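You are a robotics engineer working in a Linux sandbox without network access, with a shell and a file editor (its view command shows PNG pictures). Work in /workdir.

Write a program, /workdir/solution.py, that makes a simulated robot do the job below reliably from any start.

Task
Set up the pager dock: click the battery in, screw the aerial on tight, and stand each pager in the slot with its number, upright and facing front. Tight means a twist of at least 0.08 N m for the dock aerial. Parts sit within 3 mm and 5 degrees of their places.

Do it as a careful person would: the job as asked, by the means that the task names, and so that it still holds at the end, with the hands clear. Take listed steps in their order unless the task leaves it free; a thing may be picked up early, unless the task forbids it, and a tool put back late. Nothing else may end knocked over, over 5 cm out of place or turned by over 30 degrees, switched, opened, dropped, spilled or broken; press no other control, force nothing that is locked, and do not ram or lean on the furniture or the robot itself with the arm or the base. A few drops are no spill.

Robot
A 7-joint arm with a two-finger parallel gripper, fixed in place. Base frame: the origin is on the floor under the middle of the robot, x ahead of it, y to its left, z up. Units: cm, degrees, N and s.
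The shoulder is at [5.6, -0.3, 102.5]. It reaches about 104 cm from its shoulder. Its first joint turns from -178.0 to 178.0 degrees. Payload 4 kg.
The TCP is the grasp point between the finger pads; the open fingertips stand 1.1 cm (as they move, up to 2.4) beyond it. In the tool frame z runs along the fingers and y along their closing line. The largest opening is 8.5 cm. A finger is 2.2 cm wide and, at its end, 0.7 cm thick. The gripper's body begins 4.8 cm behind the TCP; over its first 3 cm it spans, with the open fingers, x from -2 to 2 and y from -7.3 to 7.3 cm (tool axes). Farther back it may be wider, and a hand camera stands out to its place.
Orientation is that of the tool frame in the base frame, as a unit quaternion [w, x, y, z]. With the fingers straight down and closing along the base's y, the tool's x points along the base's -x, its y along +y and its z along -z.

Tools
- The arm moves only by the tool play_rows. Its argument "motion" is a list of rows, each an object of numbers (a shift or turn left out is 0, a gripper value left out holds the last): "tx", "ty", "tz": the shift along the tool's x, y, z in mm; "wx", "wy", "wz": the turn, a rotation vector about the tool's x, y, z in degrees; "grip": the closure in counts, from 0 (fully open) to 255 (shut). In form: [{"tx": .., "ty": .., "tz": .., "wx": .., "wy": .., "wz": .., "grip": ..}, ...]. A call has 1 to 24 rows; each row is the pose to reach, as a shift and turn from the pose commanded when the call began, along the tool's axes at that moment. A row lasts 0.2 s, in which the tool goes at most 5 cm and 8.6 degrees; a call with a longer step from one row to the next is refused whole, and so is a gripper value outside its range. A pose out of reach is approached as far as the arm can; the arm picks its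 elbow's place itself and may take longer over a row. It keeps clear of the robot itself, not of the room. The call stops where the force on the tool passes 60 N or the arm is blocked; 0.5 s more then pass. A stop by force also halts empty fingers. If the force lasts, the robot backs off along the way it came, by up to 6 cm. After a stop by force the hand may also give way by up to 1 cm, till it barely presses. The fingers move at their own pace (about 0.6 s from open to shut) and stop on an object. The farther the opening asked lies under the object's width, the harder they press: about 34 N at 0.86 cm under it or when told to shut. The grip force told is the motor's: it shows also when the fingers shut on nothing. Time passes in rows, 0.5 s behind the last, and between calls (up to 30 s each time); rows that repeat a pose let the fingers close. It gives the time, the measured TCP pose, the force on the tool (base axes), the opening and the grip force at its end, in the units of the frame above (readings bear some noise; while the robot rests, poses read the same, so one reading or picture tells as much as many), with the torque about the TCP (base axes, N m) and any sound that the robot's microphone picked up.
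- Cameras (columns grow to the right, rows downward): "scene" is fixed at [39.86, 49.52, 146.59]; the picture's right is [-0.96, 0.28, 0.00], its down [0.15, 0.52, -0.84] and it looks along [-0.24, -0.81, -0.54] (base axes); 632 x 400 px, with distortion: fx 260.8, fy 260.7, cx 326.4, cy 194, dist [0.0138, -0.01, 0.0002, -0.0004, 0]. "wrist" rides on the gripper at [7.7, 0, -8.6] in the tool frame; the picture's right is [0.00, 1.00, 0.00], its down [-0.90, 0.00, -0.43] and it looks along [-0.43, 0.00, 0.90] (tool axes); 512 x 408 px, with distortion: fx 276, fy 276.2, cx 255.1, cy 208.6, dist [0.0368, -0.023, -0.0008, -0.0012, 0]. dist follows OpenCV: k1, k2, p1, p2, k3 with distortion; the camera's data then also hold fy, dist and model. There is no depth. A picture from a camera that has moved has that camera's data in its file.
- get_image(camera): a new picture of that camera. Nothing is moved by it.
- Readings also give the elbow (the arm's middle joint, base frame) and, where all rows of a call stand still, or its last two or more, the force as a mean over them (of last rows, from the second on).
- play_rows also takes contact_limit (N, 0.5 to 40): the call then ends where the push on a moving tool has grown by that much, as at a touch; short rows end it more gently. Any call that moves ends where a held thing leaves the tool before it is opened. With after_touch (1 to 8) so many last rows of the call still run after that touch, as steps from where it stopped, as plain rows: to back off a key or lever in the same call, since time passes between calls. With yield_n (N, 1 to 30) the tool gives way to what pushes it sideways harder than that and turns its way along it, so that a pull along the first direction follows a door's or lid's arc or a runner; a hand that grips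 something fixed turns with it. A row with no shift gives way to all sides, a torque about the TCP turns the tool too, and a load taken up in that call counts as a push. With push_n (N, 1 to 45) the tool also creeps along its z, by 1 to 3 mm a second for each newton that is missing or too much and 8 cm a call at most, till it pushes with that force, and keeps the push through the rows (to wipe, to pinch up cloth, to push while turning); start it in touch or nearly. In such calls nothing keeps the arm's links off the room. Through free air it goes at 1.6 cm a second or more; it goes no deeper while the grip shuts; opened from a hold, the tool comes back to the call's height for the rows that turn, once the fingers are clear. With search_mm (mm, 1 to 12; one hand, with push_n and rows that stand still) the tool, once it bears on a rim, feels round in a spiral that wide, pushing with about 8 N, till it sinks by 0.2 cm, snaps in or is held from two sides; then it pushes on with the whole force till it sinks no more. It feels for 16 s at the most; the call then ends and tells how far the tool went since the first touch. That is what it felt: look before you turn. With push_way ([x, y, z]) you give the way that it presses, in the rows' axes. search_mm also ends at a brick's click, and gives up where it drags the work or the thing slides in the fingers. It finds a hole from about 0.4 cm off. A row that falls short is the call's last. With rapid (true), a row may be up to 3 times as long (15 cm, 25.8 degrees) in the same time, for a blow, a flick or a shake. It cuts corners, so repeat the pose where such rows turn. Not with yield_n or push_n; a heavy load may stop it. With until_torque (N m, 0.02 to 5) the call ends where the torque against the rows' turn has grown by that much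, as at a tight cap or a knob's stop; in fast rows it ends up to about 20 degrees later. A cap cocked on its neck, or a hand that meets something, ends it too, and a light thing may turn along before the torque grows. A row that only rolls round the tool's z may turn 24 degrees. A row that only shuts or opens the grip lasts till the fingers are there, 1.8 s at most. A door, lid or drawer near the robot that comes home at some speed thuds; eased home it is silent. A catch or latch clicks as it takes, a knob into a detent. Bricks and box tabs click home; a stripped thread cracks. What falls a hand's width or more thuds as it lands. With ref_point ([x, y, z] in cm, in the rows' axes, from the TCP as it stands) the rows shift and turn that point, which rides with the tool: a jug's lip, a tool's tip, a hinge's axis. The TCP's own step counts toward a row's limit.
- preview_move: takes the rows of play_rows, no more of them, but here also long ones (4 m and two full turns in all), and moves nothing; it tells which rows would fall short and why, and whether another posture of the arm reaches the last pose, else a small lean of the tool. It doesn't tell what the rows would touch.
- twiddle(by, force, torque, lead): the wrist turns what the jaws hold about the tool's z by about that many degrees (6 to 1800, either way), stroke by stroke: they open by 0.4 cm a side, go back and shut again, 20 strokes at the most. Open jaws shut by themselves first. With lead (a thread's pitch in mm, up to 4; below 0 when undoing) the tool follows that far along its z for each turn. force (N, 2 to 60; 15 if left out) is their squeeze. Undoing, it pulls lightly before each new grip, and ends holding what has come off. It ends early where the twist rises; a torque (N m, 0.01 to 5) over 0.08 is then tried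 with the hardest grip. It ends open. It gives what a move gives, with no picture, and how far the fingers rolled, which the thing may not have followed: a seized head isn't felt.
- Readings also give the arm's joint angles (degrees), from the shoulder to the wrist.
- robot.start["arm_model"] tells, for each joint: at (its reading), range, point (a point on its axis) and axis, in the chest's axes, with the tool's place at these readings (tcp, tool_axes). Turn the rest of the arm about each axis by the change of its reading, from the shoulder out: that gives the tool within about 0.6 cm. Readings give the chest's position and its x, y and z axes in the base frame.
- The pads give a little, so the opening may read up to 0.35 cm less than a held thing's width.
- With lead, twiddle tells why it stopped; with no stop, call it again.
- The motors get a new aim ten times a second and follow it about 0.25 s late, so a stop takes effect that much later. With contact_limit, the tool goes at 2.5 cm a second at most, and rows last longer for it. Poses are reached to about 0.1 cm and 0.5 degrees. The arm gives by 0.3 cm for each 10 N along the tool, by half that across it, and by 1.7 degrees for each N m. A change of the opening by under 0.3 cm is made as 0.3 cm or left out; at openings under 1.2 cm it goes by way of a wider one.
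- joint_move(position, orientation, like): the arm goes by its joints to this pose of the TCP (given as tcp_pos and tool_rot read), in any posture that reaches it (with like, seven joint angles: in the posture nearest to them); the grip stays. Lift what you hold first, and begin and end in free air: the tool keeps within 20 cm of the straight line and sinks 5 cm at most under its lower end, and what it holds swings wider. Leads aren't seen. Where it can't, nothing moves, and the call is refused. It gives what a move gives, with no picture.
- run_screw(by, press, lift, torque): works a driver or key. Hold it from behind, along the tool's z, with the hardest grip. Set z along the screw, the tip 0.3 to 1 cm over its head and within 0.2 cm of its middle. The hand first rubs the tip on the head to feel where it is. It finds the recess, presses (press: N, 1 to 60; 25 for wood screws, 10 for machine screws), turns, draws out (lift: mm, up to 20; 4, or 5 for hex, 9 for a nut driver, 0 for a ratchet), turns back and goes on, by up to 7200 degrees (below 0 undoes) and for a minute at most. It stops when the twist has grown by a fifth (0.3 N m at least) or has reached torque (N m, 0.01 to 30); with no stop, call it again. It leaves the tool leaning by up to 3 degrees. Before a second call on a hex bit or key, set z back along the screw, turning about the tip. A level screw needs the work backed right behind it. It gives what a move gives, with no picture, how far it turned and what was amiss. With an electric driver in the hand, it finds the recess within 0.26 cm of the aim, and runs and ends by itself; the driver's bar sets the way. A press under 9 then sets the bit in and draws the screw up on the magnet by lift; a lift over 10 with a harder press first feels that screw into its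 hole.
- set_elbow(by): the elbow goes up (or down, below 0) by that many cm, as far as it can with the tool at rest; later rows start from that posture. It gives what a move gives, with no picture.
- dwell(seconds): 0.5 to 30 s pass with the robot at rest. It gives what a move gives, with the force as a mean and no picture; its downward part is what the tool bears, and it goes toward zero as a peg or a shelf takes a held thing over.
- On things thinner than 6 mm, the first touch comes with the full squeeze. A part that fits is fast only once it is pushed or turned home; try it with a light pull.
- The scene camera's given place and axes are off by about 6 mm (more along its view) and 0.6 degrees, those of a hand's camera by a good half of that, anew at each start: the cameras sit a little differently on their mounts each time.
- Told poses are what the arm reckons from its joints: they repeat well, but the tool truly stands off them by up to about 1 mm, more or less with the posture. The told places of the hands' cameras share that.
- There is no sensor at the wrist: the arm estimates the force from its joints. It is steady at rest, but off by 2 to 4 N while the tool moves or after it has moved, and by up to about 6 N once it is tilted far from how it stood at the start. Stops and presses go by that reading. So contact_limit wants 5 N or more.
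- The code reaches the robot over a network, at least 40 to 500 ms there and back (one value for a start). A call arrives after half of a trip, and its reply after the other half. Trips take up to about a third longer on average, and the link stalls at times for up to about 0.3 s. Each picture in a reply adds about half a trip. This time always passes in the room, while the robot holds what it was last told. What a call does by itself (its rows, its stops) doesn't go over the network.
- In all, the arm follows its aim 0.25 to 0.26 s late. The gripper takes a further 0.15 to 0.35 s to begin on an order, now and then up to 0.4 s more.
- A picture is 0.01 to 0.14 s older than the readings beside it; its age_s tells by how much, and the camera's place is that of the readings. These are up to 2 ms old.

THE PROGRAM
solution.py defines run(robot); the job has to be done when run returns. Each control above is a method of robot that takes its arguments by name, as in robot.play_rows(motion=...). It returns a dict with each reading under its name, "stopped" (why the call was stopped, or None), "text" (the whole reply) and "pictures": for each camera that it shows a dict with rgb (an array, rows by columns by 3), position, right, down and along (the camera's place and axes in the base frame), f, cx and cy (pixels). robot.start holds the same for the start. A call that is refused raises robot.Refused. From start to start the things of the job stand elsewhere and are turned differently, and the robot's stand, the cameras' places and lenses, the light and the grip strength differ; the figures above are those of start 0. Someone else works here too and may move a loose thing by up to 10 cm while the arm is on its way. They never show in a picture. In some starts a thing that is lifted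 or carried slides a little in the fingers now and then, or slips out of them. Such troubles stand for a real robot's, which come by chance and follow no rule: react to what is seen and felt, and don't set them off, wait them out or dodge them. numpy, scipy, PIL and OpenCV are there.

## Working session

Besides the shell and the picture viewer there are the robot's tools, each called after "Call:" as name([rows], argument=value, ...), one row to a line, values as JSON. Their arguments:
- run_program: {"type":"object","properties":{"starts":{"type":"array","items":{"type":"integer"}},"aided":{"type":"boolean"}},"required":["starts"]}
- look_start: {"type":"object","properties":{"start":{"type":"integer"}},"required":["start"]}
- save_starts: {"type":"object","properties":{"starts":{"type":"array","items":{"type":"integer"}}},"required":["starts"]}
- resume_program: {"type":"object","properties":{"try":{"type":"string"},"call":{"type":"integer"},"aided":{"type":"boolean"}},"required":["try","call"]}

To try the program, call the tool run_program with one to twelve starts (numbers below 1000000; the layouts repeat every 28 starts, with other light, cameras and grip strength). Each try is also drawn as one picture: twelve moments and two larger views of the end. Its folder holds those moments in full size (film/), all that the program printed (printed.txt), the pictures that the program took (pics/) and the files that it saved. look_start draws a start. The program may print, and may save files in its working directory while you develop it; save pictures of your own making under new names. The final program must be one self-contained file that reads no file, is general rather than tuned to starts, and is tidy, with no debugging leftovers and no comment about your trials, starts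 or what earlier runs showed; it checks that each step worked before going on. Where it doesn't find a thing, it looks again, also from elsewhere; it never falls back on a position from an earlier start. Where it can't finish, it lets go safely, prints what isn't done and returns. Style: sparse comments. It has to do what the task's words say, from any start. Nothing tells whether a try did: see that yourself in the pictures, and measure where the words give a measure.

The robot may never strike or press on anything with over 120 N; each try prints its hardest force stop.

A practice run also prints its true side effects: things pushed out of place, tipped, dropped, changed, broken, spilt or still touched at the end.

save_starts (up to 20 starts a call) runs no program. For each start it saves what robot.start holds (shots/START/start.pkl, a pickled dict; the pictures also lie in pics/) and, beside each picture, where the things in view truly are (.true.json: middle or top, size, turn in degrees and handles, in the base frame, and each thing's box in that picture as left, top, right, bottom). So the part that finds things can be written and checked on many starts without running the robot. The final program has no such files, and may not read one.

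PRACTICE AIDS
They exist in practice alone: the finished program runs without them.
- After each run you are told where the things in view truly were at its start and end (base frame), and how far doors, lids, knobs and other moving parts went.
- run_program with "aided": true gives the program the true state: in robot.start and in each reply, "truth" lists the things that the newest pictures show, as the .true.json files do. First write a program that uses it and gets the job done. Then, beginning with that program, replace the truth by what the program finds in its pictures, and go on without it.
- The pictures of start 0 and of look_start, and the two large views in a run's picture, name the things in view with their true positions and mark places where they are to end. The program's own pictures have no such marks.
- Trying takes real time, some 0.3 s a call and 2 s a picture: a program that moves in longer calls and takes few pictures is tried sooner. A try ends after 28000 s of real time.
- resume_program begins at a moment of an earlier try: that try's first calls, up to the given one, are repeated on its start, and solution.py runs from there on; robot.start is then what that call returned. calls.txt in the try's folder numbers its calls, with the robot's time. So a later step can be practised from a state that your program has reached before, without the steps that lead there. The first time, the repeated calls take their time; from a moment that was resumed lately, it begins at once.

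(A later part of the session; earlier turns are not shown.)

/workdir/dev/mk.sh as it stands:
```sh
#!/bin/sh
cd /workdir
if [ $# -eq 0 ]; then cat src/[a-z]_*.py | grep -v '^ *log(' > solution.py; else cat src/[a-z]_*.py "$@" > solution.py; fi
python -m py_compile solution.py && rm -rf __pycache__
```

```bash
cd /workdir && sed -n 1050,1540p solution.py
```

```text
    def lower(self, T, force=7, step=0.2):
        return self.glide(T, step=step, contact_limit=force)

    def grip(self, width):
        for _ in range(2):
            self.note(self.robot.play_rows(motion=[{"grip": counts(width)}]), self.aim, True)
            if not self.reply["stopped"]:
                break

    def push(self, force, T):
        rows, down = self.rows([T] * 7), (-self.aim[2, :3]).tolist()
        self.note(self.robot.play_rows(motion=rows, push_n=force, push_way=down), T, True)

    def press(self, forces, unloaded):
        """Pushes down ever harder until something snaps, giving way to the sideways strain that this brings; then eases off."""
        start, snaps = self.aim, self.snaps
        for force in forces:
            self.push(force, shift(*GIVE * (self.force - unloaded)[:2]) @ self.aim)
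            if self.snaps > snaps or self.reply["stopped"]:
                break
        self.push(3, raised(start, (self.aim - start)[2, 3]))

    def swing_to(self, T, like):
        x, y, z, w = Rotation.from_matrix(T[:3, :3]).as_quat()
        try:
            return self.note(self.robot.joint_move(position=T[:3, 3].tolist(), orientation=[w, x, y, z], like=like.tolist()), T)
        except self.robot.Refused:
            return False


# ---------------------------------------------------------------- what is known of the table

Grasp = namedtuple("Grasp", "G width cost final")  # G: the tool's pose in the part's frame
Move = namedtuple("Move", "grasp to final")
SPARES = (1.5, 1.1, 0.7)  # how much wider than a part the fingers open
HOVER = 7.0
AMPLE = 3.0
UNSEEN_HEIGHT = 25


def pinches(frame, width, level, spots, leans, cost=0.0, final=False):
    """Grasps that close along the frame's x and come from its +z side, the fingertips down to the level."""
    grasps = []
    for (k, y), lean, flip in itertools.product(enumerate(spots), leans, (0, 180)):
        corner = 1.1 * np.sin(np.radians(lean))
        tips = frame @ shift(0, y - corner, level + abs(corner)) @ turn(x=-lean) @ HAND_DOWN @ turn(z=flip)
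        grasps.append(Grasp(tips @ shift(z=-tip_reach(width)), width, cost + 0.3 * k + abs(lean) / 40, final))
    return grasps


class Part:
    """A thing to be put in. Its seats are poses on the dock; it meets their rim when it is `lead` above them."""

    def __init__(self, name, boxes, shape, coat, grasps, rests, seats, lead):
        self.name, self.boxes, self.shape, self.coat, self.grasps = name, boxes, shape, coat, grasps
        self.rests, self.seats, self.lead = rests, seats, lead
        self.points = skin(boxes, 0.75)
        self.T, self.sure, self.seated, self.done, self.failed, self.drags = None, False, False, False, [], 0
        self.number, self.orient = None, lambda views, T: T  # orient: chooses among poses of the same outline


def pager(number):
    over, slot = turn(y=180), shift(*SLOTS[number], PLATE_TOP + 4.6) @ turn(x=90)
    grasps = pinches(np.eye(4), 4.5, -0.5, (1.5, 3.0, 0.2), (25, 30, 35, 40, 45, 55), final=True)
    grasps += pinches(np.eye(4), 4.5, -0.5, (0, 2.5, -2.5, 3.8, -3.8), (0, 15, -15, -30, -45))
    grasps += pinches(over, 4.5, -0.5, (1.5, 3.0), (30, 40, 50, 60), 0.5, final=True)
    grasps += pinches(over, 4.5, -0.5, (0, 2.5, -2.5, 3.8, -3.8), (0, 20, -20, -40))
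    grasps += pinches(turn(x=-90), 4.5, 2.4, (0,), (0, 20, -20), 1.0, final=True)
    grasps += pinches(turn(x=90), 4.5, 2.4, (0,), (0, 25, -25), 1.0)
    grasps += [g for s in (90, -90) for g in pinches(turn(y=s), 1.5, -0.3, (2.0,), (0, 30, 45, 60), 1.0)]
    grasps = [g._replace(cost=g.cost + g.final * (abs(unit(apply(g.G, LENS))[2]) < GRAZING)) for g in grasps]
    rests = [shift(z=0.75), shift(z=0.75) @ over, shift(z=2.25) @ turn(y=90), shift(z=2.25) @ turn(y=-90), shift(z=4.6) @ turn(x=90)]
    part = Part(f"pager {number}", PAGER_BOXES, pager_shape, PAGER_COAT, grasps, rests, [slot], SLEEVE_TOP - PLATE_TOP)
    part.number = number
    return part


def battery():
    grasps = []
    for yaw, width in ((0, 5.5), (90, 3.5)):
        grasps += pinches(turn(z=yaw), width, -0.15, (0,), (0, 12, -12, 22, -22, 32, -32), (width - 3.5) / 5, True)
        for side in (0, 180):
            grasps += pinches(turn(x=side) @ turn(z=yaw), width, -0.8, (0,), (0, 30, -30, 45, -45, 60, -60), 0.2)
    rests = [shift(z=1.1), shift(z=1.75) @ turn(x=90), shift(z=1.75) @ turn(x=-90), shift(z=1.1) @ turn(x=180)]
    part = Part("battery", BATTERY_BOXES, battery_shape, BATTERY_COAT, grasps, rests, [shift(*BAY, PLATE_TOP + 1.1)], BAY_TOP - PLATE_TOP)
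    part.orient = by_lettering
    return part


def aerial():
    spins = [turn(z=a) for a in range(0, 360, 30)]
    grasps = [g for R in spins[:6] for g in pinches(R, 2.2, 0.35, (0,), (0, 15, -15, 30, -30, 45, -45), final=True)]
    grasps += pinches(turn(x=90), 2.2, -0.62, (1.1,), (0, -20, -40))
    grasps += pinches(turn(x=90), 2.2, -0.62, (1.8,), (12, 20, 28, 35, 45, 55))
    seats = [shift(*STUD, THREAD[0]) @ R for R in spins]
    part = Part("aerial", AERIAL_BOXES, aerial_shape, AERIAL_COAT, grasps, [np.eye(4), AERIAL_LYING], seats, STUD_TOP - THREAD[0])
    part.orient = lambda views, T: T @ turn(z=heading(T[2]) + 90)
    return part


@functools.lru_cache(None)
def hand_points(width):
    """Points on the hand and the wrist, and the margin that each is to keep."""
    wrist = [box((-4.5, 4.5), (-4.5, 4.5), (-36, -16))]
    groups = ((finger_boxes(width), 0.6, 0.1), (knuckle_boxes(width), 1.1, 0.25), (HAND_BODY, 1.3, 0.5), (wrist, 2.3, 0.8))
    points = [skin(boxes, step) for boxes, step, _ in groups]
    points[-1][:, :2] = 4.6 * unit(points[-1][:, :2])
    margins = np.repeat([g[2] for g in groups], [len(p) for p in points])
    points = np.concatenate(points)
    outer = box_distance(points, [b for g in groups for b in g[0]]) > -0.05
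    return points[outer], margins[outer]


class World:
    def __init__(self, unknown_below):
        self.unknown_below, self.table, self.dock, self.clutter, self.ground = unknown_below, None, None, None, None
        self.battery, self.aerial = battery(), aerial()
        self.pagers = {n: pager(n) for n in SLOTS}
        self.parts = [self.battery, self.aerial, *self.pagers.values()]

    def solids(self, *skip):
        groups = [placed(p.T, p.boxes) for p in self.parts if p.T is not None and p not in skip]
        return groups + ([placed(self.dock, DOCK_BOXES)] if self.dock is not None else [])

    def boxes(self, *skip):
        return [b for group in self.solids(*skip) for b in group]

    def things(self, *skip):
        return [b for group in self.solids(*skip)[:-1] for b in group]

    def dark(self, *skip):
        """The boxes of all that stands out from the table and from the dock's plate."""
        return self.things(*skip) + placed(self.dock, DOCK_BOXES[1:-1])

    def map_room(self, views, points):
        """Points above the table count as solid down to it; so does all that is far from its bare top, save in front."""
        size, things = (140, 140, 48), self.boxes()
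        self.corner = np.r_[self.dock[:2, 3] - 70, self.table]
        X = self.corner + np.moveaxis(np.indices((*size[:2], 1)), 0, -1)[:, :, 0]
        taken = box_distance(X, things) < 1.5
        seen, bare = bare_top(views, X, ~taken & (box_distance(X, placed(self.dock, DOCK_BOXES)) < 8))
        patches = ndimage.label(ndimage.binary_opening(bare | taken, np.ones((3, 3))))[0]
        top = patches == patches[70, 70]
        self.ground = ndimage.distance_transform_edt(top) - ndimage.distance_transform_edt(~top)
        span = cv2.fillConvexPoly(np.zeros(top.shape, np.uint8), cv2.convexHull(cv2.findNonZero(np.uint8(top))), 1)
        known = seen & (ndimage.distance_transform_edt(~ndimage.binary_fill_holes(top)) < np.where(span, 2.5, 4.5)) | taken
        height = np.where(known | (apply(inv(self.dock), X)[..., 1] < -10), 0, UNSEEN_HEIGHT)
        points = dense(points[box_distance(points[:, :3], things) > 1.2])
        cells = np.round(points - self.corner).astype(int)
        cells = cells[((cells >= 0) & (cells < size)).all(1)]
        np.maximum.at(height, (cells[:, 0], cells[:, 1]), cells[:, 2] + 1)
        self.clutter = ndimage.distance_transform_edt(np.arange(size[2]) >= height[..., None]).astype(np.float32)
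        self.unknown_below = -np.inf

    def footing(self, X):
        """How far within the table's bare top points lie, seen from above."""
        cells = (X - self.corner).reshape(-1, 3)[:, :2].T
        return ndimage.map_coordinates(self.ground, cells, order=1, mode="nearest").reshape(X.shape[:-1])

    def may_lie(self, X, view):
        steep = unit(view.eye - X)[2] > 0.65
        return steep and (self.ground is None or self.footing(X) > -2.5 and self.distance(X + UP, *self.parts) > 0)

    def distance(self, X, *skip):
        """From points to the nearest thing on the table."""
        flat = X.reshape(-1, 3)
        d = np.minimum(flat[:, 2] - self.unknown_below, 3 * AMPLE)
        if self.clutter is not None:
            d = np.minimum(d, ndimage.map_coordinates(self.clutter, (flat - self.corner).T, order=1, mode="nearest") - 1.2)
        for boxes in self.solids(*skip):
            reach = np.linalg.norm(boxes[0][1]) + 2 * AMPLE + 2
            near = np.flatnonzero(((flat - boxes[0][0][:3, 3]) ** 2).sum(1) < reach ** 2)
            d[near] = np.minimum(d[near], box_distance(flat[near], boxes))
        return d.reshape(X.shape[:-1])

    def room(self, poses, width, *skip, load=None):
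        """The clearance that the hand, with its load of points, has to spare at each pose."""
        points, margins = hand_points(round(width, 1))
        if load is not None:
            points, margins = np.r_[points, load], np.r_[margins, np.zeros(len(load))]
        X = apply(np.reshape(poses, (-1, 4, 4)), points)
        spare = self.distance(X, *skip) - margins
        if self.table is not None:
            above = X[..., 2] - self.table - margins
            spare = np.minimum(spare, np.where((margins > 0.2) | (above < 0), above, AMPLE))
        return spare.min(1)


class Planner:
    """Chooses grasps, and resting places on the way where one grasp won't do."""

    def __init__(self, world, kin):
        self.world, self.kin = world, kin

    def strain(self, poses):
        """How awkward each pose is for the arm (inf: out of reach, or a link meets something)."""
        q, cost = self.kin.postures(poses)
        best = cost.argmin(1)
        rows = np.arange(len(best))
        links = self.kin.links(q[rows, best])[1]
        return np.where(self.world.distance(links[:, 4:16]).min(1) > 6, cost[rows, best], np.inf)

    def passage(self, starts, ends):
        """The cost, beyond their own strain, of going from each of the poses to its end."""
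        (p, a), (q, b) = self.kin.postures(starts), self.kin.postures(ends)
        a, b = [np.minimum(c, 99) - np.minimum(c, 99).min(1, keepdims=True) for c in (a, b)]
        p, q = p[:, :, None], q[:, None]
        way = (np.abs(p - q).max(-1) / 140) ** 2 + 3 * (p[..., 5] * q[..., 5] < 0)
        return np.minimum((a[:, :, None] + b[:, None] + way).min((1, 2)), 4)

    def rate(self, part, T, grasps):
        """The cost of coming down on, or leaving, the part at T with each grasp."""
        poses = np.array([T @ g.G for g in grasps]).reshape(-1, 4, 4)
        cost = np.where(poses[:, 2, 2] < -0.25, 0.0, np.inf)
        live = np.flatnonzero(np.isfinite(cost))
        if len(live):
            cost[live] = np.maximum(self.strain(poses[live]), self.strain(raised(poses[live], HOVER)))
        for width in {g.width for g in grasps}:
            for spare, h in ((SPARES[-1], 0), (0, 0), (SPARES[-1], 2), (SPARES[-1], 4.5), (SPARES[-1], HOVER)):
                live = [i for i, g in enumerate(grasps) if g.width == width and cost[i] < 6]
                if live:
                    room = self.world.room(raised(poses[live], h), width + spare, part)
                    cost[live] += np.where(room > 0.8 * (h == HOVER), np.maximum(0, 1 - room / (0.8 + 1.7 * (h == HOVER))) * 0.7, np.inf)
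        for F in part.failed:
            cost += 1.5 * ((np.linalg.norm((poses - F)[:, :3, 3], axis=1) < 4) & (np.linalg.norm((poses - F)[:, :3, :3], axis=(1, 2)) < 0.45))
        return np.where(cost < 6, cost, np.inf)

    def opening(self, part, T, width):
        """The widest opening for which there is room on the way down to the tool pose T."""
        poses = [raised(T, h) for h in (0, 2, 4.5, HOVER)]
        return next((width + s for s in SPARES if self.world.room(poses, width + s, part).min() > 0.1), width + SPARES[-1])

    def spots(self, part, rest):
        """Free places where the part can rest on the table, the handiest first."""
        world = self.world
        grid = itertools.product(range(-30, 31, 3), range(-24, 19, 3), [0], [0], [0], range(0, 360, 30))
        poses = world.dock @ nudge(list(grid)) @ rest
        poses = poses[world.footing(apply(poses, skin(part.boxes, 2.3))).min(1) > 1.5]
        room = world.distance(apply(poses, skin(part.boxes, 2.3)), part).min(1)
        poses, room = poses[room > 1.5], room[room > 1.5]
        effort = np.array([np.dot(apart(part.T, S), (0.03, 0.004)) for S in poses]) + np.maximum(0, 1 - room / 4)
        return [(effort[i], poses[i]) for i in np.argsort(effort)]

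    def stopovers(self, part, ahead, wanted, thorough=False):
        """The cost from holding the part with each wanted grasp to its seat, with one more stop on the table, and that stop."""
        grasps, bias = part.grasps, np.array([g.cost for g in part.grasps])
        costs, stops = np.full(len(grasps), np.inf), [None] * len(grasps)
        for k, rest in enumerate(part.rests):
            upper = [(rest @ g.G)[2, 2] < -0.35 and apply(rest @ g.G, hand_points(g.width)[0])[:, 2].min() > 0 for g in grasps]
            first = np.array([j for j in wanted if upper[j]][:30], int)
            then = [j for j in np.argsort(ahead + bias) if upper[j] and np.isfinite(ahead[j])][:14]
            spots, hits = self.spots(part, rest) if len(first) and then else [], 0
            for effort, S in spots[:60] + spots[60::max(1, len(spots) // 150) | 1]:
                onward = (self.rate(part, S, [grasps[j] for j in then]) + (ahead + bias)[then]).min()
                if np.isfinite(onward):
                    cost = self.rate(part, S, [grasps[j] for j in first]) + onward + effort + 1 + 2 * (k > 0)
                    for j, c in zip(first, cost):
                        costs[j], stops[j] = min((costs[j], stops[j]), (c, S), key=lambda f: f[0])
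                    hits += np.isfinite(cost).any()
                if hits >= 25:
                    break
            if hits >= 25 and not thorough:
                break
        return costs, stops

    def next_move(self, part, regrasps=0):
        """The grasp to take now, and the part's next pose: in its seat, or on the table. None if it is hemmed in."""
        grasps, bias = part.grasps, np.array([g.cost for g in part.grasps])
        here = self.rate(part, part.T, grasps) + bias
        finals = [i for i, g in enumerate(grasps) if g.final]
        seats = [self.world.dock @ S for S in part.seats]
        there = np.full((len(seats), len(grasps)), np.inf)
        there[:, finals] = [self.rate(part, S, [grasps[i] for i in finals]) for S in seats]
        if not np.isfinite(there).any():
            raise Cramped(f"no room for the hand at the place for the {part.name}")
        if not np.isfinite(here).any():
            return None
        K, I = np.unravel_index(np.argsort((here + there).ravel())[:120], there.shape)
        held = np.array([g.G for g in grasps])
        costs = (here + there)[K, I] + self.passage(part.T @ held[I], np.array(seats)[K] @ held[I])
        k, i, direct, ahead = K[costs.argmin()], I[costs.argmin()], costs.min(), there.min(0)
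        for _ in range(3 * (direct > 6)):
            costs, stops = self.stopovers(part, ahead, np.argsort(here)[:np.isfinite(here).sum()])
            for j in np.flatnonzero(np.isfinite(costs)):
                costs[j] += self.passage(part.T @ held[j], stops[j] @ held[j])[0]
            j = (here + costs).argmin()
            if here[j] + costs[j] < direct + 3 - 2 * regrasps and not within(part.T, stops[j], 1.5, 10):
                return Move(grasps[j], stops[j], False)
            if np.isfinite(direct):
                break
            ahead = np.minimum(ahead, self.stopovers(part, ahead, [j for j in np.argsort(bias) if np.isinf(ahead[j])], True)[0])
        return Move(grasps[i], part.seats[k], True) if np.isfinite(direct) else None

    def poking(self, part, *shifts):
        """Tool poses with the shut fingertips on the middle of a part, and the cost of each, with its shifted twins."""
        X = apply(part.T, part.points)
        middle = X.mean(0)
        top = np.r_[middle[:2], X[np.linalg.norm((X - middle)[:, :2], axis=1) < 1, 2].max()]
        leans = np.repeat([0, 12, 24], 12)
        tools = np.array([shift(*top) @ turn(z=30 * k) @ turn(x=lean) @ HAND_DOWN @ shift(z=-tip_reach(0) - lean / 50)
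                          for k, lean in enumerate(leans)])
        poses = [raised(tools, HOVER), tools, *(D @ tools for D in shifts)]
        return tools, leans / 20 + sum(np.where(self.world.room(T, 0, part) > 0, self.strain(T), np.inf) for T in poses)

    def poke(self, part):
        tools, cost = self.poking(part)
        if not np.isfinite(cost).any():
            raise Cramped(f"no room for the hand at the {part.name}")
        return tools[cost.argmin()]

    def drag(self, part):
        """Tool poses between which the shut fingertips, bearing on a hemmed-in part, draw it clear."""
        world, X = self.world, apply(part.T, part.points)
        least, ways = min(world.distance(X, part).min(), 0.2) - 0.15, []
        for angle, length in itertools.product(range(0, 360, 20), (2.5, 4, 6)):
            way = length * turn(z=angle)[:3, 0]
            room = world.distance(X + np.linspace(0, 1, 9)[:, None, None] * way, part).min(1)
            if room.min() > least and world.footing(X + way).min() > min(world.footing(X).min(), 2):
                ways.append((length / 6 - min(room[-1], 2), shift(*way)))
        for _, D in sorted(ways, key=lambda f: f[0])[:12 * (part.drags < 5)]:
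            tools, cost = self.poking(part, D)
            if np.isfinite(cost).any() and np.isfinite(self.rate(part, D @ part.T, part.grasps)).any():
                return tools[cost.argmin()], D @ tools[cost.argmin()]
        raise Cramped(f"no room for the hand at the {part.name}")

    def stroke(self, part):
        """Tool poses, 15 degrees apart, for one clockwise stroke on the aerial."""
        grasps, best = pinches(np.eye(4), 2.2, 0.4, (0,), (0, 10, 20, 30, 40)), (np.inf, None)
        spins = [self.world.dock @ part.seats[0] @ turn(z=-a) for a in range(0, 360, 15)]
        costs = np.array([self.rate(part, S, grasps) for S in spins]) + [g.cost for g in grasps]
        for (steps, extra), k in itertools.product(((6, 0), (4, 1), (2, 3)), range(len(spins))):
            run = (k + np.arange(steps + 1)) % len(spins)
            cost = costs[run].max(0) + extra
            best = min(best, (cost.min(), [spins[j] @ grasps[cost.argmin()].G for j in run]), key=lambda f: f[0])
        if best[1] is None:
            raise Trouble("no room to turn the aerial")
        return best[1]
# ---------------------------------------------------------------- moving about and looking

CAMERA_DOWN = turn(x=180)  # looking down, the picture's top towards +y


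class Scout:
    def __init__(self, robot):
        self.arm = Arm(robot)
        self.world = World(self.arm.T[2, 3] - 4)
        self.plan = Planner(self.world, self.arm.kin)
        self.goal, self.held, self.hold = None, None, None  # hold: the tool's pose in the held part's frame

    def room(self, poses):
        load = None if self.held is None else apply(inv(self.hold), self.held.points)
        room = self.world.room(poses, self.arm.width, self.held, load=load)
        if self.world.table is not None:
            points = hand_points(round(self.arm.width, 1))[0] if load is None else load
            room = np.minimum(room, apply(np.reshape(poses, (-1, 4, 4)), points)[..., 2].min(1) - self.world.table)
        return room

    def clear(self, A, B, least):
        return self.room([A] + route_poses([A, B], 1.0, 3.0)).min() >= least

    def lifts(self, target, heights):
        """Pairs of poses above the tool and the target, with a free way up and down."""
        start = self.arm.T
        low, ends = min(start[2, 3], target[2, 3]), np.minimum(self.room([start, target]), 0)
        for h in heights if ends[1] > -0.3 else ():
            A, B = [raised(T, max(0, low + h - T[2, 3])) for T in (start, target)]
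            if not (self.clear(start, A, ends[0] - 0.4) and self.clear(B, target, ends[1] - 0.1)):
                return
            yield A, B

    def follow(self, *route):
        if all(within(self.arm.aim, T, 0.03, 0.3) for T in route):
            return True
        if not self.arm.glide(*route):
            self.arm.check_stop()
        return within(self.arm.T, route[-1], 0.6, 3)

    def travel(self, target, *onward):
        """Goes to the target over whatever is in the way, in a posture that serves the onward poses too."""
        ways = (self.by_joints, self.by_rows) if self.held is None else (self.by_rows, self.by_joints)
        return (any(way(least, target, *onward) for least in (1.7, 0.6) for way in ways)
                or (bool(onward) and self.travel(target, *onward[:len(onward) // 2])))

    def reach(self, target, *onward):
        """Travels to the target, if need be by way of an open place."""
        if self.travel(target, *onward):
            return True
        spots = apply(self.world.dock, list(itertools.product((0, -8, 8), (-16, -8), (14, 20))))
        for like in (self.arm.T, target):
            poses = np.array([pose(like[:3, :3], p) for p in spots])
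            cost = np.where(self.room(poses) > 2.5, self.plan.strain(poses), np.inf)
            if any(self.travel(poses[i]) for i in np.argsort(cost)[:4] if cost[i] < 6):
                self.unwind()
                if self.travel(target, *onward):
                    return True
        return False

    def unwind(self):
        """Swings a wrist that has turned over back to its usual side, high above the dock."""
        arm, dock = self.arm, self.world.dock
        spots = [pose(arm.T[:3, :3], apply(dock, (x, -17, 20))) for x in (-4, 4, -12)]
        if not (arm.turned_over() and any(map(self.travel, spots)) and arm.turned_over()):
            return
        way = np.linspace(arm.q, [*arm.q[:4], wrap(arm.q[4] + 180), -arm.q[5], arm.q[6]], 4)
        poses = arm.kin.forward(way)[0]
        if (inv(dock) @ poses)[:, 1, 3].max() < 13 and all(self.swings(q, goal, 2.5) for q, goal in zip(way, way[1:])):
            if not all(arm.swing_to(T, goal) for T, goal in zip(poses[1:], way[1:])):
                arm.check_stop()

    def by_rows(self, least, target, *onward):
        arm = self.arm
        for A, B in self.lifts(target, (0, 2, 4, 7, 10, 14, 19, 25, 32)):
            bend = arm.kin.bend(arm.kin.postures(route_poses([arm.T, A, B, target], 1.5, 4))[0])
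            if self.clear(A, B, least) and (least < 1 or bend.min() > min(6, bend[0] - 1, bend[-1] - 1)):
                return arm.reaches([A, B, target, *onward]) and self.follow(A, B, target)
        return False

    def by_joints(self, least, target, *onward):
        for A, B in self.lifts(target, (0, 4, 8, 12, 17, 24, 32)):
            posture = self.posture(least, A, B, target, *onward) if self.room([A, B]).min() > 1.3 * least else None
            if posture is not None:
                self.follow(A)
                if self.swings(self.arm.q, posture, least) and self.arm.swing_to(B, posture):
                    return self.follow(target)
                self.arm.check_stop()
        return False

    def posture(self, least, start, *poses):
        """Joint angles for the first of the poses that lead on well to the others, or None."""
        arm = self.arm
        q, cost = arm.kin.postures(np.array(poses))
        total = cost[-1]
        for k in reversed(range(len(poses) - 1)):
            total = cost[k] + (total + np.abs(q[k][:, None] - q[k + 1]).max(-1) / 60).min(1)
        total = total + np.abs(q[0] - arm.q).max(1) / 200
        now = arm.kin.near(start, arm.q)
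        return next((q[0, i] for i in np.argsort(total)[:8] if total[i] < total.min() + 1.5 and self.swings(now, q[0, i], least)), None)

    def swings(self, q, goal, least):
        """Whether the joints can go straight from one posture to the other."""
        poses, links = self.arm.kin.links(np.linspace(q, goal, 8 + int(np.abs(goal - q).max() / 2.5)))
        way = poses[:, :3, 3]
        stray = cKDTree(np.linspace(way[0], way[-1], 30)).query(way)[0].max()
        sink = way[[0, -1], 2].min() - way[:, 2].min()
        return stray < 18 and sink < 4.5 and self.room(poses).min() > least and self.world.distance(links[:, 4:]).min() > 6

    def look_at(self, spot, distance, side=0, tilt=10, rolls=(0, 180, 90, -90)):
        """A picture of the spot from about that distance and side of the dock, or None."""
        arm, facing = self.arm, heading(self.world.dock[:3, 0])
        options = np.array(list(itertools.product((0, 4, 9, 15), (0, 25, -25, 55, -55), (0, -12, 12, -25), rolls)))
        poses = np.array([shift(*spot) @ turn(z=facing + side + a) @ turn(x=tilt + b) @ shift(z=distance + d) @ turn(z=roll)
                          @ turn(x=-10) @ CAMERA_DOWN @ inv(arm.lens) for d, a, b, roll in options])
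        cost = np.abs(options) @ [1 / 4, 1 / 30, 1 / 15, 0] + [apart(arm.T, T)[1] / 90 for T in poses] + self.plan.strain(poses)
        order = np.argsort(cost)[:min(80, np.isfinite(cost).sum())]
        for T in poses[order][self.room(poses[order]) > 2][:4] if len(order) else ():
            if self.travel(T):
                return arm.look()
        return None

    def find_dock(self):
        arm, world = self.arm, self.world
        seen = [T[:3, 3] for T, _ in find_pagers(View(arm.robot.start["pictures"]["wrist"]))]
        bearing = heading((np.mean(seen, 0) if seen else arm.T[:3, 3]) - arm.kin.shoulder)
        height = max(arm.T[2, 3] + 4, np.median(seen, 0)[2] + 35) if seen else arm.T[2, 3] + 13
        for side, lean in itertools.product((0, -25, 25, -55, 55, -90, 90), (35, 20)):
            T = shift(*arm.kin.shoulder[:2], height) @ turn(z=bearing + side - 90) @ shift(y=42) @ turn(x=lean) @ HAND_DOWN
            if not self.travel(T):
                continue
            view = arm.look()
            seen += [T[:3, 3] for T, _ in find_pagers(view)]
            dock = find_dock(view, np.median(seen, 0)[2] - 0.75) if seen else None
            if dock is not None:
                world.dock, world.table = dock, dock[2, 3]
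                return view
        raise Trouble("the dock isn't to be seen")

    def sweep(self, y=-7):
        """Pairs of pictures, a step apart, of the table all round the dock, from high above."""
        pairs = []
        stations = ((-20, 0), (-3, 0), (5, 25), (12, 0))
        for x, tilt in stations[::1 if apply(inv(self.world.dock), self.arm.T[:3, 3])[0] < -4 else -1]:
            T = self.world.dock @ shift(x, y, 43) @ turn(x=tilt) @ CAMERA_DOWN @ inv(self.arm.lens)
            if self.travel(T):
                first = self.arm.look()
                if self.arm.glide(self.arm.T @ shift(y=4.5)):
                    pairs.append((first, self.arm.look()))
        if not pairs:
            raise Trouble("the hand can't get above the dock")
        return pairs
```

```bash
cd /workdir && sed -n 1540,2000p solution.py
```

```text
    def recalibrate(self, views):
        arm, world = self.arm, self.world
        lying = [p.T for p in world.pagers.values() if p.T is not None and p.T[2, 2] > 0.9999]
        mount, dock, share = calibrate(views, world.dock, lying, arm.mount)
        if share < 0.4:
            raise Trouble("the pictures of the dock don't agree")
        for part in world.parts:
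            part.T = None if part.T is None else raised(part.T, dock[2, 3] - world.table)
        arm.mount, world.dock, world.table = mount, dock, dock[2, 3]
        for view in views:
            view.cam, view.pagers = view.told @ mount, None

    def survey(self):
        world = self.world
        views = [self.find_dock()]
        pairs = self.sweep()
        views += [view for pair in pairs for view in pair]
        self.recalibrate(views)
        self.identify(views)
        self.map_room(pairs)
        middle = apply(world.dock, (0, -3, 3))
        close = [self.look_at(middle, 25, side, tilt, [roll]) for side, tilt, roll in ((40, 15, 0), (-40, 15, 0), (0, 20, 180))]
        views += [view for view in close if view]
        self.recalibrate(views)
        self.identify(views)
        self.search(world.parts, apply(world.dock, (0, -17, 0)))
        self.map_room(pairs)

    def map_room(self, pairs):
        world = self.world
        world.map_room(sum(pairs, ()), np.concatenate([standing_points(a, b, world.table, world.boxes()) for a, b in pairs]))

    def identify(self, views):
        """Gives their poses to the loose pagers whose labels show, and to the parts that are missing."""
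        world, groups = self.world, []
        for view in views:
            view.pagers = find_pagers(view, world.table) if view.pagers is None else view.pagers
            for T, digits in view.pagers:
                group = next((g for g in groups if apart(g[0][0], T)[0] < 2), None)
                if group is None:
                    groups.append(group := [])
                group.append((T, digits, view))
        groups = [g for g in groups if len(g) > 1 or g[0][0][2, 2] > 0.9999]
        scores = np.reshape([np.mean([f[1] for f in g], 0) for g in groups], (-1, 8))
        for i, n in zip(*linear_sum_assignment(-scores)):
            part, T = world.pagers[n + 1], max((f[0] for f in groups[i]), key=lambda T: T[2, 2])
            if not part.seated and scores[i, n] > max(0.8, scores[i].max() - 0.05):
                part.T = refine([f[2] for f in groups[i]], PAGER_FACE, T, FLAT if T[2, 2] > 0.9999 else FREE)[0]
        for part, finder in ((world.battery, find_battery), (world.aerial, find_aerial)):
            if part.T is None:
                part.T = finder(views, world)

    def search(self, parts, near):
        """Looks round a spot, and then all round the dock, until the parts are found."""
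        world, views = self.world, []
        near = np.r_[near[:2], world.table]
        stations = [(near, 0, 12), (near, 60, 28), (near, -60, 28), (near, 160, 25)]
        for tilt, side in ((15, 0), (30, 40)):
            spots = apply(world.dock, [(x, y, 0) for x in (-26, -9, 9, 20) for y in (-16, 2)])
            stations += [(p, side * np.sign(x), tilt) for p, x in zip(spots, apply(inv(world.dock), spots)[:, 0])]
        for spot, side, tilt in stations:
            if all(p.T is not None for p in parts):
                return
            view = self.look_at(spot, 29, side, tilt)
            if view is None:
                continue
            views.append(view)
            if len(views) > 1:
                self.identify(views[-3:])
            missing = [p for p in parts if p.T is None]
            seeing = [w for w in views if w.sees(spot[None])[0]][-5:]
            for part in missing if len(seeing) > 2 else ():
                if part.number is None or sum(p.number is not None for p in missing) == 1:
                    part.T = find_stray(seeing, part, world, spot)

    def fit_dock(self, view, guess):
        """Fits the dock, as it stands with its parts in it, from a guess."""
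        if self.held is not None:
            self.held.T = view.tool @ inv(self.hold)
        move, parts = guess @ inv(self.world.dock), [p for p in self.world.parts if p.T is not None]
        others = [b for p in parts for b in placed(move @ p.T if p.seated else p.T, p.boxes)]
        return refine([view], DOCK, guess, FLAT, (8, 5, 3, 2, 2), others)

    def refit_dock(self, view):
        world = self.world
        T, share = self.fit_dock(view, world.dock)
        if share < 0.5:
            guesses, fits = [find_dock(view, world.table, 0.3)], [(T, share + 0.1)]
            for P, digits in find_pagers(view):
                slot = shift(*P[:2, 3], world.table) @ turn(z=heading(P[:3, 0]))
                guesses.append(slot @ inv(shift(*SLOTS[digits.argmax() + 1])) if P[2, 1] > 0.9 else None)
            T, share = max(fits + [self.fit_dock(view, G) for G in guesses if G is not None], key=lambda f: f[1])
        if share < 0.45:
            return False
        T = between(world.dock, T, np.clip(np.dot(apart(world.dock, T), (1, 0.2)) / 0.4, 0.4, 1))
        for part in world.parts:
            if part.seated:
                part.T = T @ inv(world.dock) @ part.T
        world.dock = T
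        return True

    def dock_views(self, spot):
        """Pictures of a spot on the dock from several sides; the dock is refitted to each."""
        for distance, side, tilt in ((25, 0, 27), (25, 45, 30), (37, 0, 24), (25, -45, 30), (25, 0, 10)):
            view = self.look_at(apply(self.world.dock, spot), distance, side, tilt)
            if view is not None and self.refit_dock(view):
                yield view

    def check_dock(self):
        if next(self.dock_views(4 * UP), None) is None:
            raise Trouble("the dock isn't to be seen")

    def inspect(self, part):
        """Gives how far the part stands above its seat; None if it isn't there."""
        world = self.world
        for view in self.dock_views(part.seats[0][:3, 3] * [0.5, 0.5, 0] + 4 * UP):
            S = world.dock @ part.seats[0]
            T, share = max((refine([view], part.shape, raised(S, h), (0.1, 0.1, 0.5, 2, 2, 0), (6, 4, 2, 2), world.dark(part))
                            for h in np.arange(-0.2, part.lead + 0.3, 0.6)), key=lambda f: f[1])
            height, named = T[2, 3] - S[2, 3], part.number in (None, read_digit(view, T).argmax() + 1)
            if share > 0.8 and named and height > -0.7 and within(raised(S, height), T, 0.35, 5):
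                return height
        return None

    def locate(self, part, near):
        """Finds out whether the part is in its seat, and where it is if not."""
        was, part.T, part.seated = part.T, None, False
        by_seat = np.linalg.norm((near - apply(self.world.dock, part.seats[0][:3, 3]))[:2]) < 5
        height = self.inspect(part) if by_seat else None
        S = self.world.dock @ part.seats[0]
        if height is None:
            self.search([part], near)
        else:
            part.T = raised(S, height)
        if part.T is not None:
            part.seated = part.T[2, 3] < S[2, 3] + 0.28 and within(S, part.T, 0.35 if height is None else 1, 5)
            part.sure = was is not None and within(was, part.T, 0.5, 5)


# ---------------------------------------------------------------- the job

HOPS = [(0, 0), (0, 0), (0, 0.13), (0, -0.13), (0.12, 0), (-0.12, 0), (0, 0.26), (0, -0.26),
        (0.18, 0.18), (-0.18, -0.18), (0.18, -0.18), (-0.18, 0.18), (0, 0)]
PRESSES = (13, 20, 27, 35, 43)


class Job(Scout):
    def __init__(self, robot):
        super().__init__(robot)
        self.width, self.source, self.unloaded, self.clicked = None, None, None, False

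    def sight(self, part):
        """Refits the part below the open fingers."""
        view, spins = self.arm.look(), part is self.world.aerial and part.T[2, 2] > 0.9
        T, share = refine([view], part.shape, part.T, (1, 1, 0, 0, 0, 0 if spins else 5), (8, 5, 3, 2), self.world.dark(part))
        if share > (0.55 if part.T[2, 2] > 0.9 else 0.4):
            part.T = T
        elif not part.sure:
            raise Trouble(f"the {part.name} isn't where it was")

    def reach_for(self, part, T, width, *onward):
        """Brings the open fingers above the tool pose T."""
        opening = self.plan.opening(part, T, width)
        if self.arm.width > opening + 0.3:
            self.arm.grip(opening)
        if not self.reach(raised(T, HOVER), T, *onward):
            raise Trouble(f"no way to the {part.name}")
        if self.arm.width < opening - 0.2:
            self.arm.grip(opening)

    def come_down(self, T):
        arm = self.arm
        if not arm.lower(T, 8, 0.25):
            if arm.T[2, 3] > T[2, 3] + 0.3:
                raise Trouble("the fingers met something")
            arm.rise(0.2)

    def pick(self, part, grasp, S):
        arm = self.arm
        T, place = part.T @ grasp.G, S @ grasp.G
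        self.goal = T
        self.reach_for(part, T, grasp.width, raised(T, 4), raised(place, 6), place)
        for h in (2.2, 0):
            self.sight(part)
            if self.world.room([part.T @ grasp.G], arm.width, part)[0] < -0.15:
                raise Trouble(f"the {part.name} lies too close to something")
            self.come_down(raised(part.T @ grasp.G, h))
        arm.grip(0)
        self.held, self.hold, self.width, self.source = part, inv(part.T) @ arm.T, grasp.width, arm.T
        part.sure = False
        self.check_grip()
        arm.rise(3.5)
        self.check_hold()

    def check_grip(self):
        if abs(self.arm.width - self.width) > 0.5:
            raise Trouble(f"the {self.held.name} isn't in the fingers")

    def check_hold(self):
        """Sees how the part lies in the fingers; tells whether it has slid. The aerial, dark on dark, goes by feel."""
        self.check_grip()
        view, part = self.arm.look(), self.held
        if part is self.world.aerial:
            return False
        was, dark = view.tool @ inv(self.hold), self.world.dark(part)
        shape, turning = shape_for(part.shape, view, was), np.ones(6)
        if part.number and abs(unit(apply(inv(was), view.eye))[2]) < GRAZING:
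            shape, turning[4] = Shape(shape.marks, solids=shape.solids), 0.1
        if len(shape.visible(view, was, dark)[0]) < 14:
            return False
        falling = view.tool @ turn(y=np.degrees(np.arctan2(-view.tool[2, 0], -view.tool[2, 2])))
        tight, loose = (0.07, 0.05, 0.2, 0.5, 1, 0.5), (0.15, 0.05, 0.3, 0.5, 4, 0.5)
        steps = [np.eye(6)[k] * s * (0.5, 0, 0.5, 0, 8)[k] for k, s in ((0, 0), *itertools.product((0, 2, 4), (-1, 1)))]
        grid = [(x, 0, z, 0, a, 0) for x, z, a in itertools.product(*[np.linspace(-r, r, 5) for r in (1.4, 1.4, 30)])]
        T, best = was, 0.45
        for starts, slack, enough, lead in ((steps[:1], tight, 0.96, 0), (steps, loose, 0.6, 0.06), (grid, loose, 0, 0.25)):
            fits = [refine([view], shape, view.tool @ nudge(v) @ inv(self.hold), slack * turning, (7, 4, 2, 2), dark, falling, 1.0)
                    for v in starts * turning]
            found = max(fits, key=lambda f: f[1] - 0.03 * np.dot(apart(was, f[0]), (1, 0.1)))
            T, best = found if found[1] > best + lead else (T, best)
            if best > enough:
                break
        moved = np.linalg.norm(view.project(apply(T, part.points)) - view.project(apply(was, part.points)), axis=1)
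        slid = np.percentile(moved, 75) > 2.2 or not within(was, T, 0.25, 1.5)
        if slid:
            self.hold = inv(T) @ view.tool
        return slid

    def height(self, S):
        self.check_grip()
        return (self.arm.T @ inv(self.hold) - S)[2, 3]

    def let_go(self, T):
        part, self.held = self.held, None
        self.arm.grip(self.plan.opening(part, self.arm.T, self.width))
        part.T = T
        self.arm.rise(HOVER)

    def carry(self, S, height):
        """Brings the held part that far above the pose S."""
        self.goal = S @ self.hold
        if not self.reach(raised(S @ self.hold, height + 2), S @ self.hold):
            raise Trouble(f"no way to the place for the {self.held.name}")
        self.check_hold()

    def line_up(self, S, height):
        if self.world.room([S @ self.hold], self.width + SPARES[-1], self.held)[0] < -0.25:
            raise Trouble(f"the {self.held.name} has slid too far in the fingers")
        self.arm.settle(raised(S @ self.hold, height))

    def put_down(self, S):
        self.carry(S, 1.5)
        self.line_up(S, 1.5)
        self.arm.lower(raised(S @ self.hold, -0.2))
        if self.height(S) > 0.4:
            self.check_hold()
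            if self.height(S) > 1.0:
                raise Trouble(f"something is in the way of the {self.held.name}")
        self.let_go(S)

    def drag(self, part):
        arm, (start, end) = self.arm, self.plan.drag(part)
        part.drags += 1
        arm.grip(0)
        if not self.reach(raised(start, HOVER), start, end):
            raise Trouble(f"no way to the {part.name}")
        arm.lower(raised(start, -1.0), 6)
        arm.glide(end @ inv(start) @ arm.aim, step=0.3, push_n=8, push_way=(-arm.aim[2, :3]).tolist())
        self.withdraw()
        self.locate(part, end[:3, 3])

    def fetch(self, part):
        """Takes the part so that it can go into its seat, and gives that seat."""
        for regrasps in range(7):
            if part.T is None:
                break
            move = self.plan.next_move(part, regrasps)
            if move is None:
                self.drag(part)
                continue
            self.pick(part, move.grasp, self.world.dock @ move.to if move.final else move.to)
            if move.final:
                return move.to
            self.put_down(move.to)
        raise Trouble(f"couldn't get hold of the {part.name} the right way")

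    def insert(self, part, push, stride=1.0):
        """Feels for the seat in small hops until the push tells that the part is in; then lets it go."""
        seat = self.fetch(part)
        above, touches = part.lead + 1.0, []
        self.carry(self.world.dock @ seat, above)
        if self.fit_dock(self.arm.view, self.world.dock)[1] < 0.35:
            self.check_dock()
            self.carry(self.world.dock @ seat, above)
        S = self.world.dock @ seat
        for hop in HOPS:
            aim = self.world.dock @ shift(*np.multiply(hop, stride)) @ seat
            for _ in range(3):
                slid = bool(touches) and self.check_hold()
                self.line_up(aim, above)
                if not slid:
                    break
            self.unloaded = self.arm.force
            self.arm.lower(raised(aim @ self.hold, -0.2), step=0.13)
            touches.append(self.height(S))
            if touches[-1] > part.lead + 1.5:
                raise Trouble(f"something is in the way of the {part.name}")
            if push(S, touches):
                part.seated = True
                return self.let_go(S)
            above = max(part.lead, *touches) + 0.55
            self.arm.rise(above - self.height(S))
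        raise Trouble(f"the {part.name} doesn't go into its place")

    def click_home(self, S, touches):
        snaps = self.arm.snaps
        self.arm.press(PRESSES, self.unloaded)
        self.clicked = self.arm.snaps > snaps
        return self.clicked or self.height(S) < max(0.1, touches[-1] - 0.4)

    def thumb(self, part):
        """Presses the battery down with the shut fingertips."""
        arm, T = self.arm, self.plan.poke(part)
        self.goal = T
        arm.grip(0)
        if not self.reach(raised(T, 3), T):
            raise Trouble(f"no way to the {part.name}")
        unloaded, snaps = arm.force, arm.snaps
        arm.lower(raised(T, -0.6))
        arm.press(PRESSES, unloaded)
        self.clicked = self.clicked or arm.snaps > snaps
        self.withdraw()
        self.locate(part, part.T[:3, 3])

    def rest_on_stud(self, S, touches):
        return touches[-1] < max(0.22, max(touches) - 0.25)

    def slide_home(self, S, touches):
        for _ in range(3):
            if 0.2 < self.height(S) < self.held.lead - 0.3:
                self.arm.lower(raised(self.arm.aim, -self.height(S) - 0.15), 9, 0.13)
        return self.height(S) < self.held.lead - 0.8

    def sweep_round(self, stroke):
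        """Makes a stroke round the aerial; gives the mean twist that is read."""
        twists = []
        for i in range(1, len(stroke), 2):
            self.arm.steer(*stroke[i:i + 2])
            twists.append(self.arm.reply["torque"][2])
        return np.mean(twists)

    def tighten(self, part):
        """Turns the aerial stroke by stroke, until it is home and the fingers slip on it."""
        arm, poses, idle, twists = self.arm, self.plan.stroke(part), [], []
        self.goal = poses[0]
        self.reach_for(part, poses[0], 2.2, *poses)
        self.come_down(poses[0])
        arm.steer(poses[0])
        arm.steer(width=3.2)
        for _ in range(6):  # strokes with open fingers tell the reading's offset
            idle.append(self.sweep_round(poses))
            arm.steer(*poses[::-1])
        depth = THREAD[0] - THREAD[1]
        for turns in np.arange(0, depth / PITCH + 3, (len(poses) - 1) / 24):
            stroke = [raised(T, -min(PITCH * turns, depth)) for T in poses]
            if turns:
                arm.steer(*stroke[::-1])
            arm.steer(width=0)
            if abs(arm.width - 2.2) > 0.3:
                raise Trouble("the aerial isn't in the fingers")
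            twists.append(self.sweep_round(stroke) - np.mean(idle))
            arm.steer(width=3.2)
            if turns > depth / PITCH + 0.2 and np.mean(twists[-2:]) > 1.5 * TIGHT:
                break
        else:
            if np.mean(twists[-6:]) < TIGHT:
                raise Trouble("the aerial isn't tight yet")
        arm.rise(HOVER + 1)
        self.locate(part, part.T[:3, 3])
        if not part.seated or part.T[2, 3] > self.world.table + THREAD[1] + depth / 2:
            raise Trouble("the aerial hasn't gone down its thread")

    def fit_part(self, part):
        world = self.world
        if not part.seated:
            ways = {world.battery: (self.click_home,), world.aerial: (self.rest_on_stud, 1.6)}
            self.insert(part, *ways.get(part, (self.slide_home,)))
            self.locate(part, part.T[:3, 3])
        if part.seated and part is world.battery and not self.clicked:
            self.thumb(part)
        if part.seated and part is world.aerial:
            self.tighten(part)
        part.done = part.seated

    def withdraw(self):
        """Puts back what is held, and lifts the hand clear; tells whether something was lost on the way."""
        arm, lost = self.arm, False
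        if self.held is not None:
            arm.grip(0)
            lost = arm.width < 0.4
            if not lost:
                with contextlib.suppress(Trouble):
                    within(arm.T, self.source, 1, 5) or self.reach(raised(self.source, 3), self.source)
                arm.lower(raised(arm.aim, min(0, self.source[2, 3] - arm.T[2, 3]) - 0.2))
                self.width = arm.width
                self.let_go(arm.T @ inv(self.hold))
        elif arm.width > 0.4 and arm.reply["gripper_force"] > 5:
            arm.grip(arm.width + 1)
        self.held = None
        if self.world.table is not None and arm.T[2, 3] < self.world.table + 16:
            arm.rise(self.world.table + 17 - arm.T[2, 3])
        arm.grip(FULL_OPEN)
        return lost

    def place(self, part):
        near, cramped = apply(self.world.dock, part.seats[0][:3, 3]) if part.T is None else None, False
        for attempt in range(10):
            try:
                if near is not None:
                    self.check_dock()
                    self.locate(part, near)
                if part.T is None or part.done:
                    return
                near = None
                if cramped or attempt == 5:
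                    self.map_room(self.sweep(-4 - attempt % 3))
                self.fit_part(part)
            except (Trouble, self.arm.robot.Refused) as trouble:
                print(f"Trouble: {trouble}.")
                here, lost = self.arm.T, self.withdraw()
                near = (here if lost or part.T is None else part.T)[:3, 3]
                part.failed += [] if lost or self.goal is None else [self.goal]
                if cramped and isinstance(trouble, Cramped):
                    return
                cramped = isinstance(trouble, Cramped)

    def work(self):
        world = self.world
        for last in (False, False, True):
            try:
                self.survey()
                break
            except (Trouble, self.arm.robot.Refused) as trouble:
                if last:
                    raise
                print(f"Trouble: {trouble}.")
        for part in 2 * ([world.battery, world.aerial] + [world.pagers[n] for n in (4, 8, 3, 7, 2, 6, 1, 5)]):
            self.place(part)
        self.travel(raised(self.arm.T, 8))


def run(robot):
    job = Job(robot)
    try:
        job.work()
    except Exception as error:
        print(f"Stopped: {error}.")
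    job.withdraw()
    missing = [p.name for p in job.world.parts if not p.done]
    print(f"Not done: {', '.join(missing)}." if missing else "The dock is set up.")
```

```bash
cd /workdir && ls src && f=$(grep -l "return best\[1\]" src/*.py) && echo $f && tail -c 120 $f | cat -A | tail -4 && printf '\n\n' >> $f && dev/mk.sh && grep -n -B3 "^# ------" solution.py | head -60; python3 -m pyflakes solution.py 2>&1 | head; cp solution.py dev/final_candidate.py; md5sum solution.py
```

```text
a_geom.py
b_arm.py
c_view.py
d_parts.py
e_find.py
f_robot.py
g_world.py
h_job.py
src/g_world.py
bda f: f[0])$
        if best[1] is None:$
            raise Trouble("no room to turn the aerial")$
        return best[1]$
23-    """The fingers don't fit round a part where it lies."""
24-
25-
26:# ---------------------------------------------------------------- poses
--
138-    return out
139-
140-
141:# ---------------------------------------------------------------- the arm and its hand
--
246-        return T, np.concatenate([np.linspace(a, b, n, axis=1) for a, b, n in spans], 1)
247-
248-
249:# ---------------------------------------------------------------- pictures and edge fitting
--
416-    return v, share
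417-
418-
419:# ---------------------------------------------------------------- the parts' shapes
--
585-AERIAL_COAT = coat([(B, h * [0.85, 0.85, 1]) for B, h in AERIAL_BOXES], GREY, 0.7, 0.4)
586-
587-
588:# ---------------------------------------------------------------- finding things in pictures
--
948-    return seen, bare
949-
950-
951:# ---------------------------------------------------------------- the robot's controls
--
1078-            return False
1079-
1080-
1081:# ---------------------------------------------------------------- what is known of the table
--
1387-        return best[1]
1388-
1389-
1390:# ---------------------------------------------------------------- moving about and looking
--
1679-            part.sure = was is not None and within(was, part.T, 0.5, 5)
1680-
1681-
1682:# ---------------------------------------------------------------- the job
python3.13: No module named pyflakes
ddae3252292ca5d27b75eedf37ce8e58  solution.py
```

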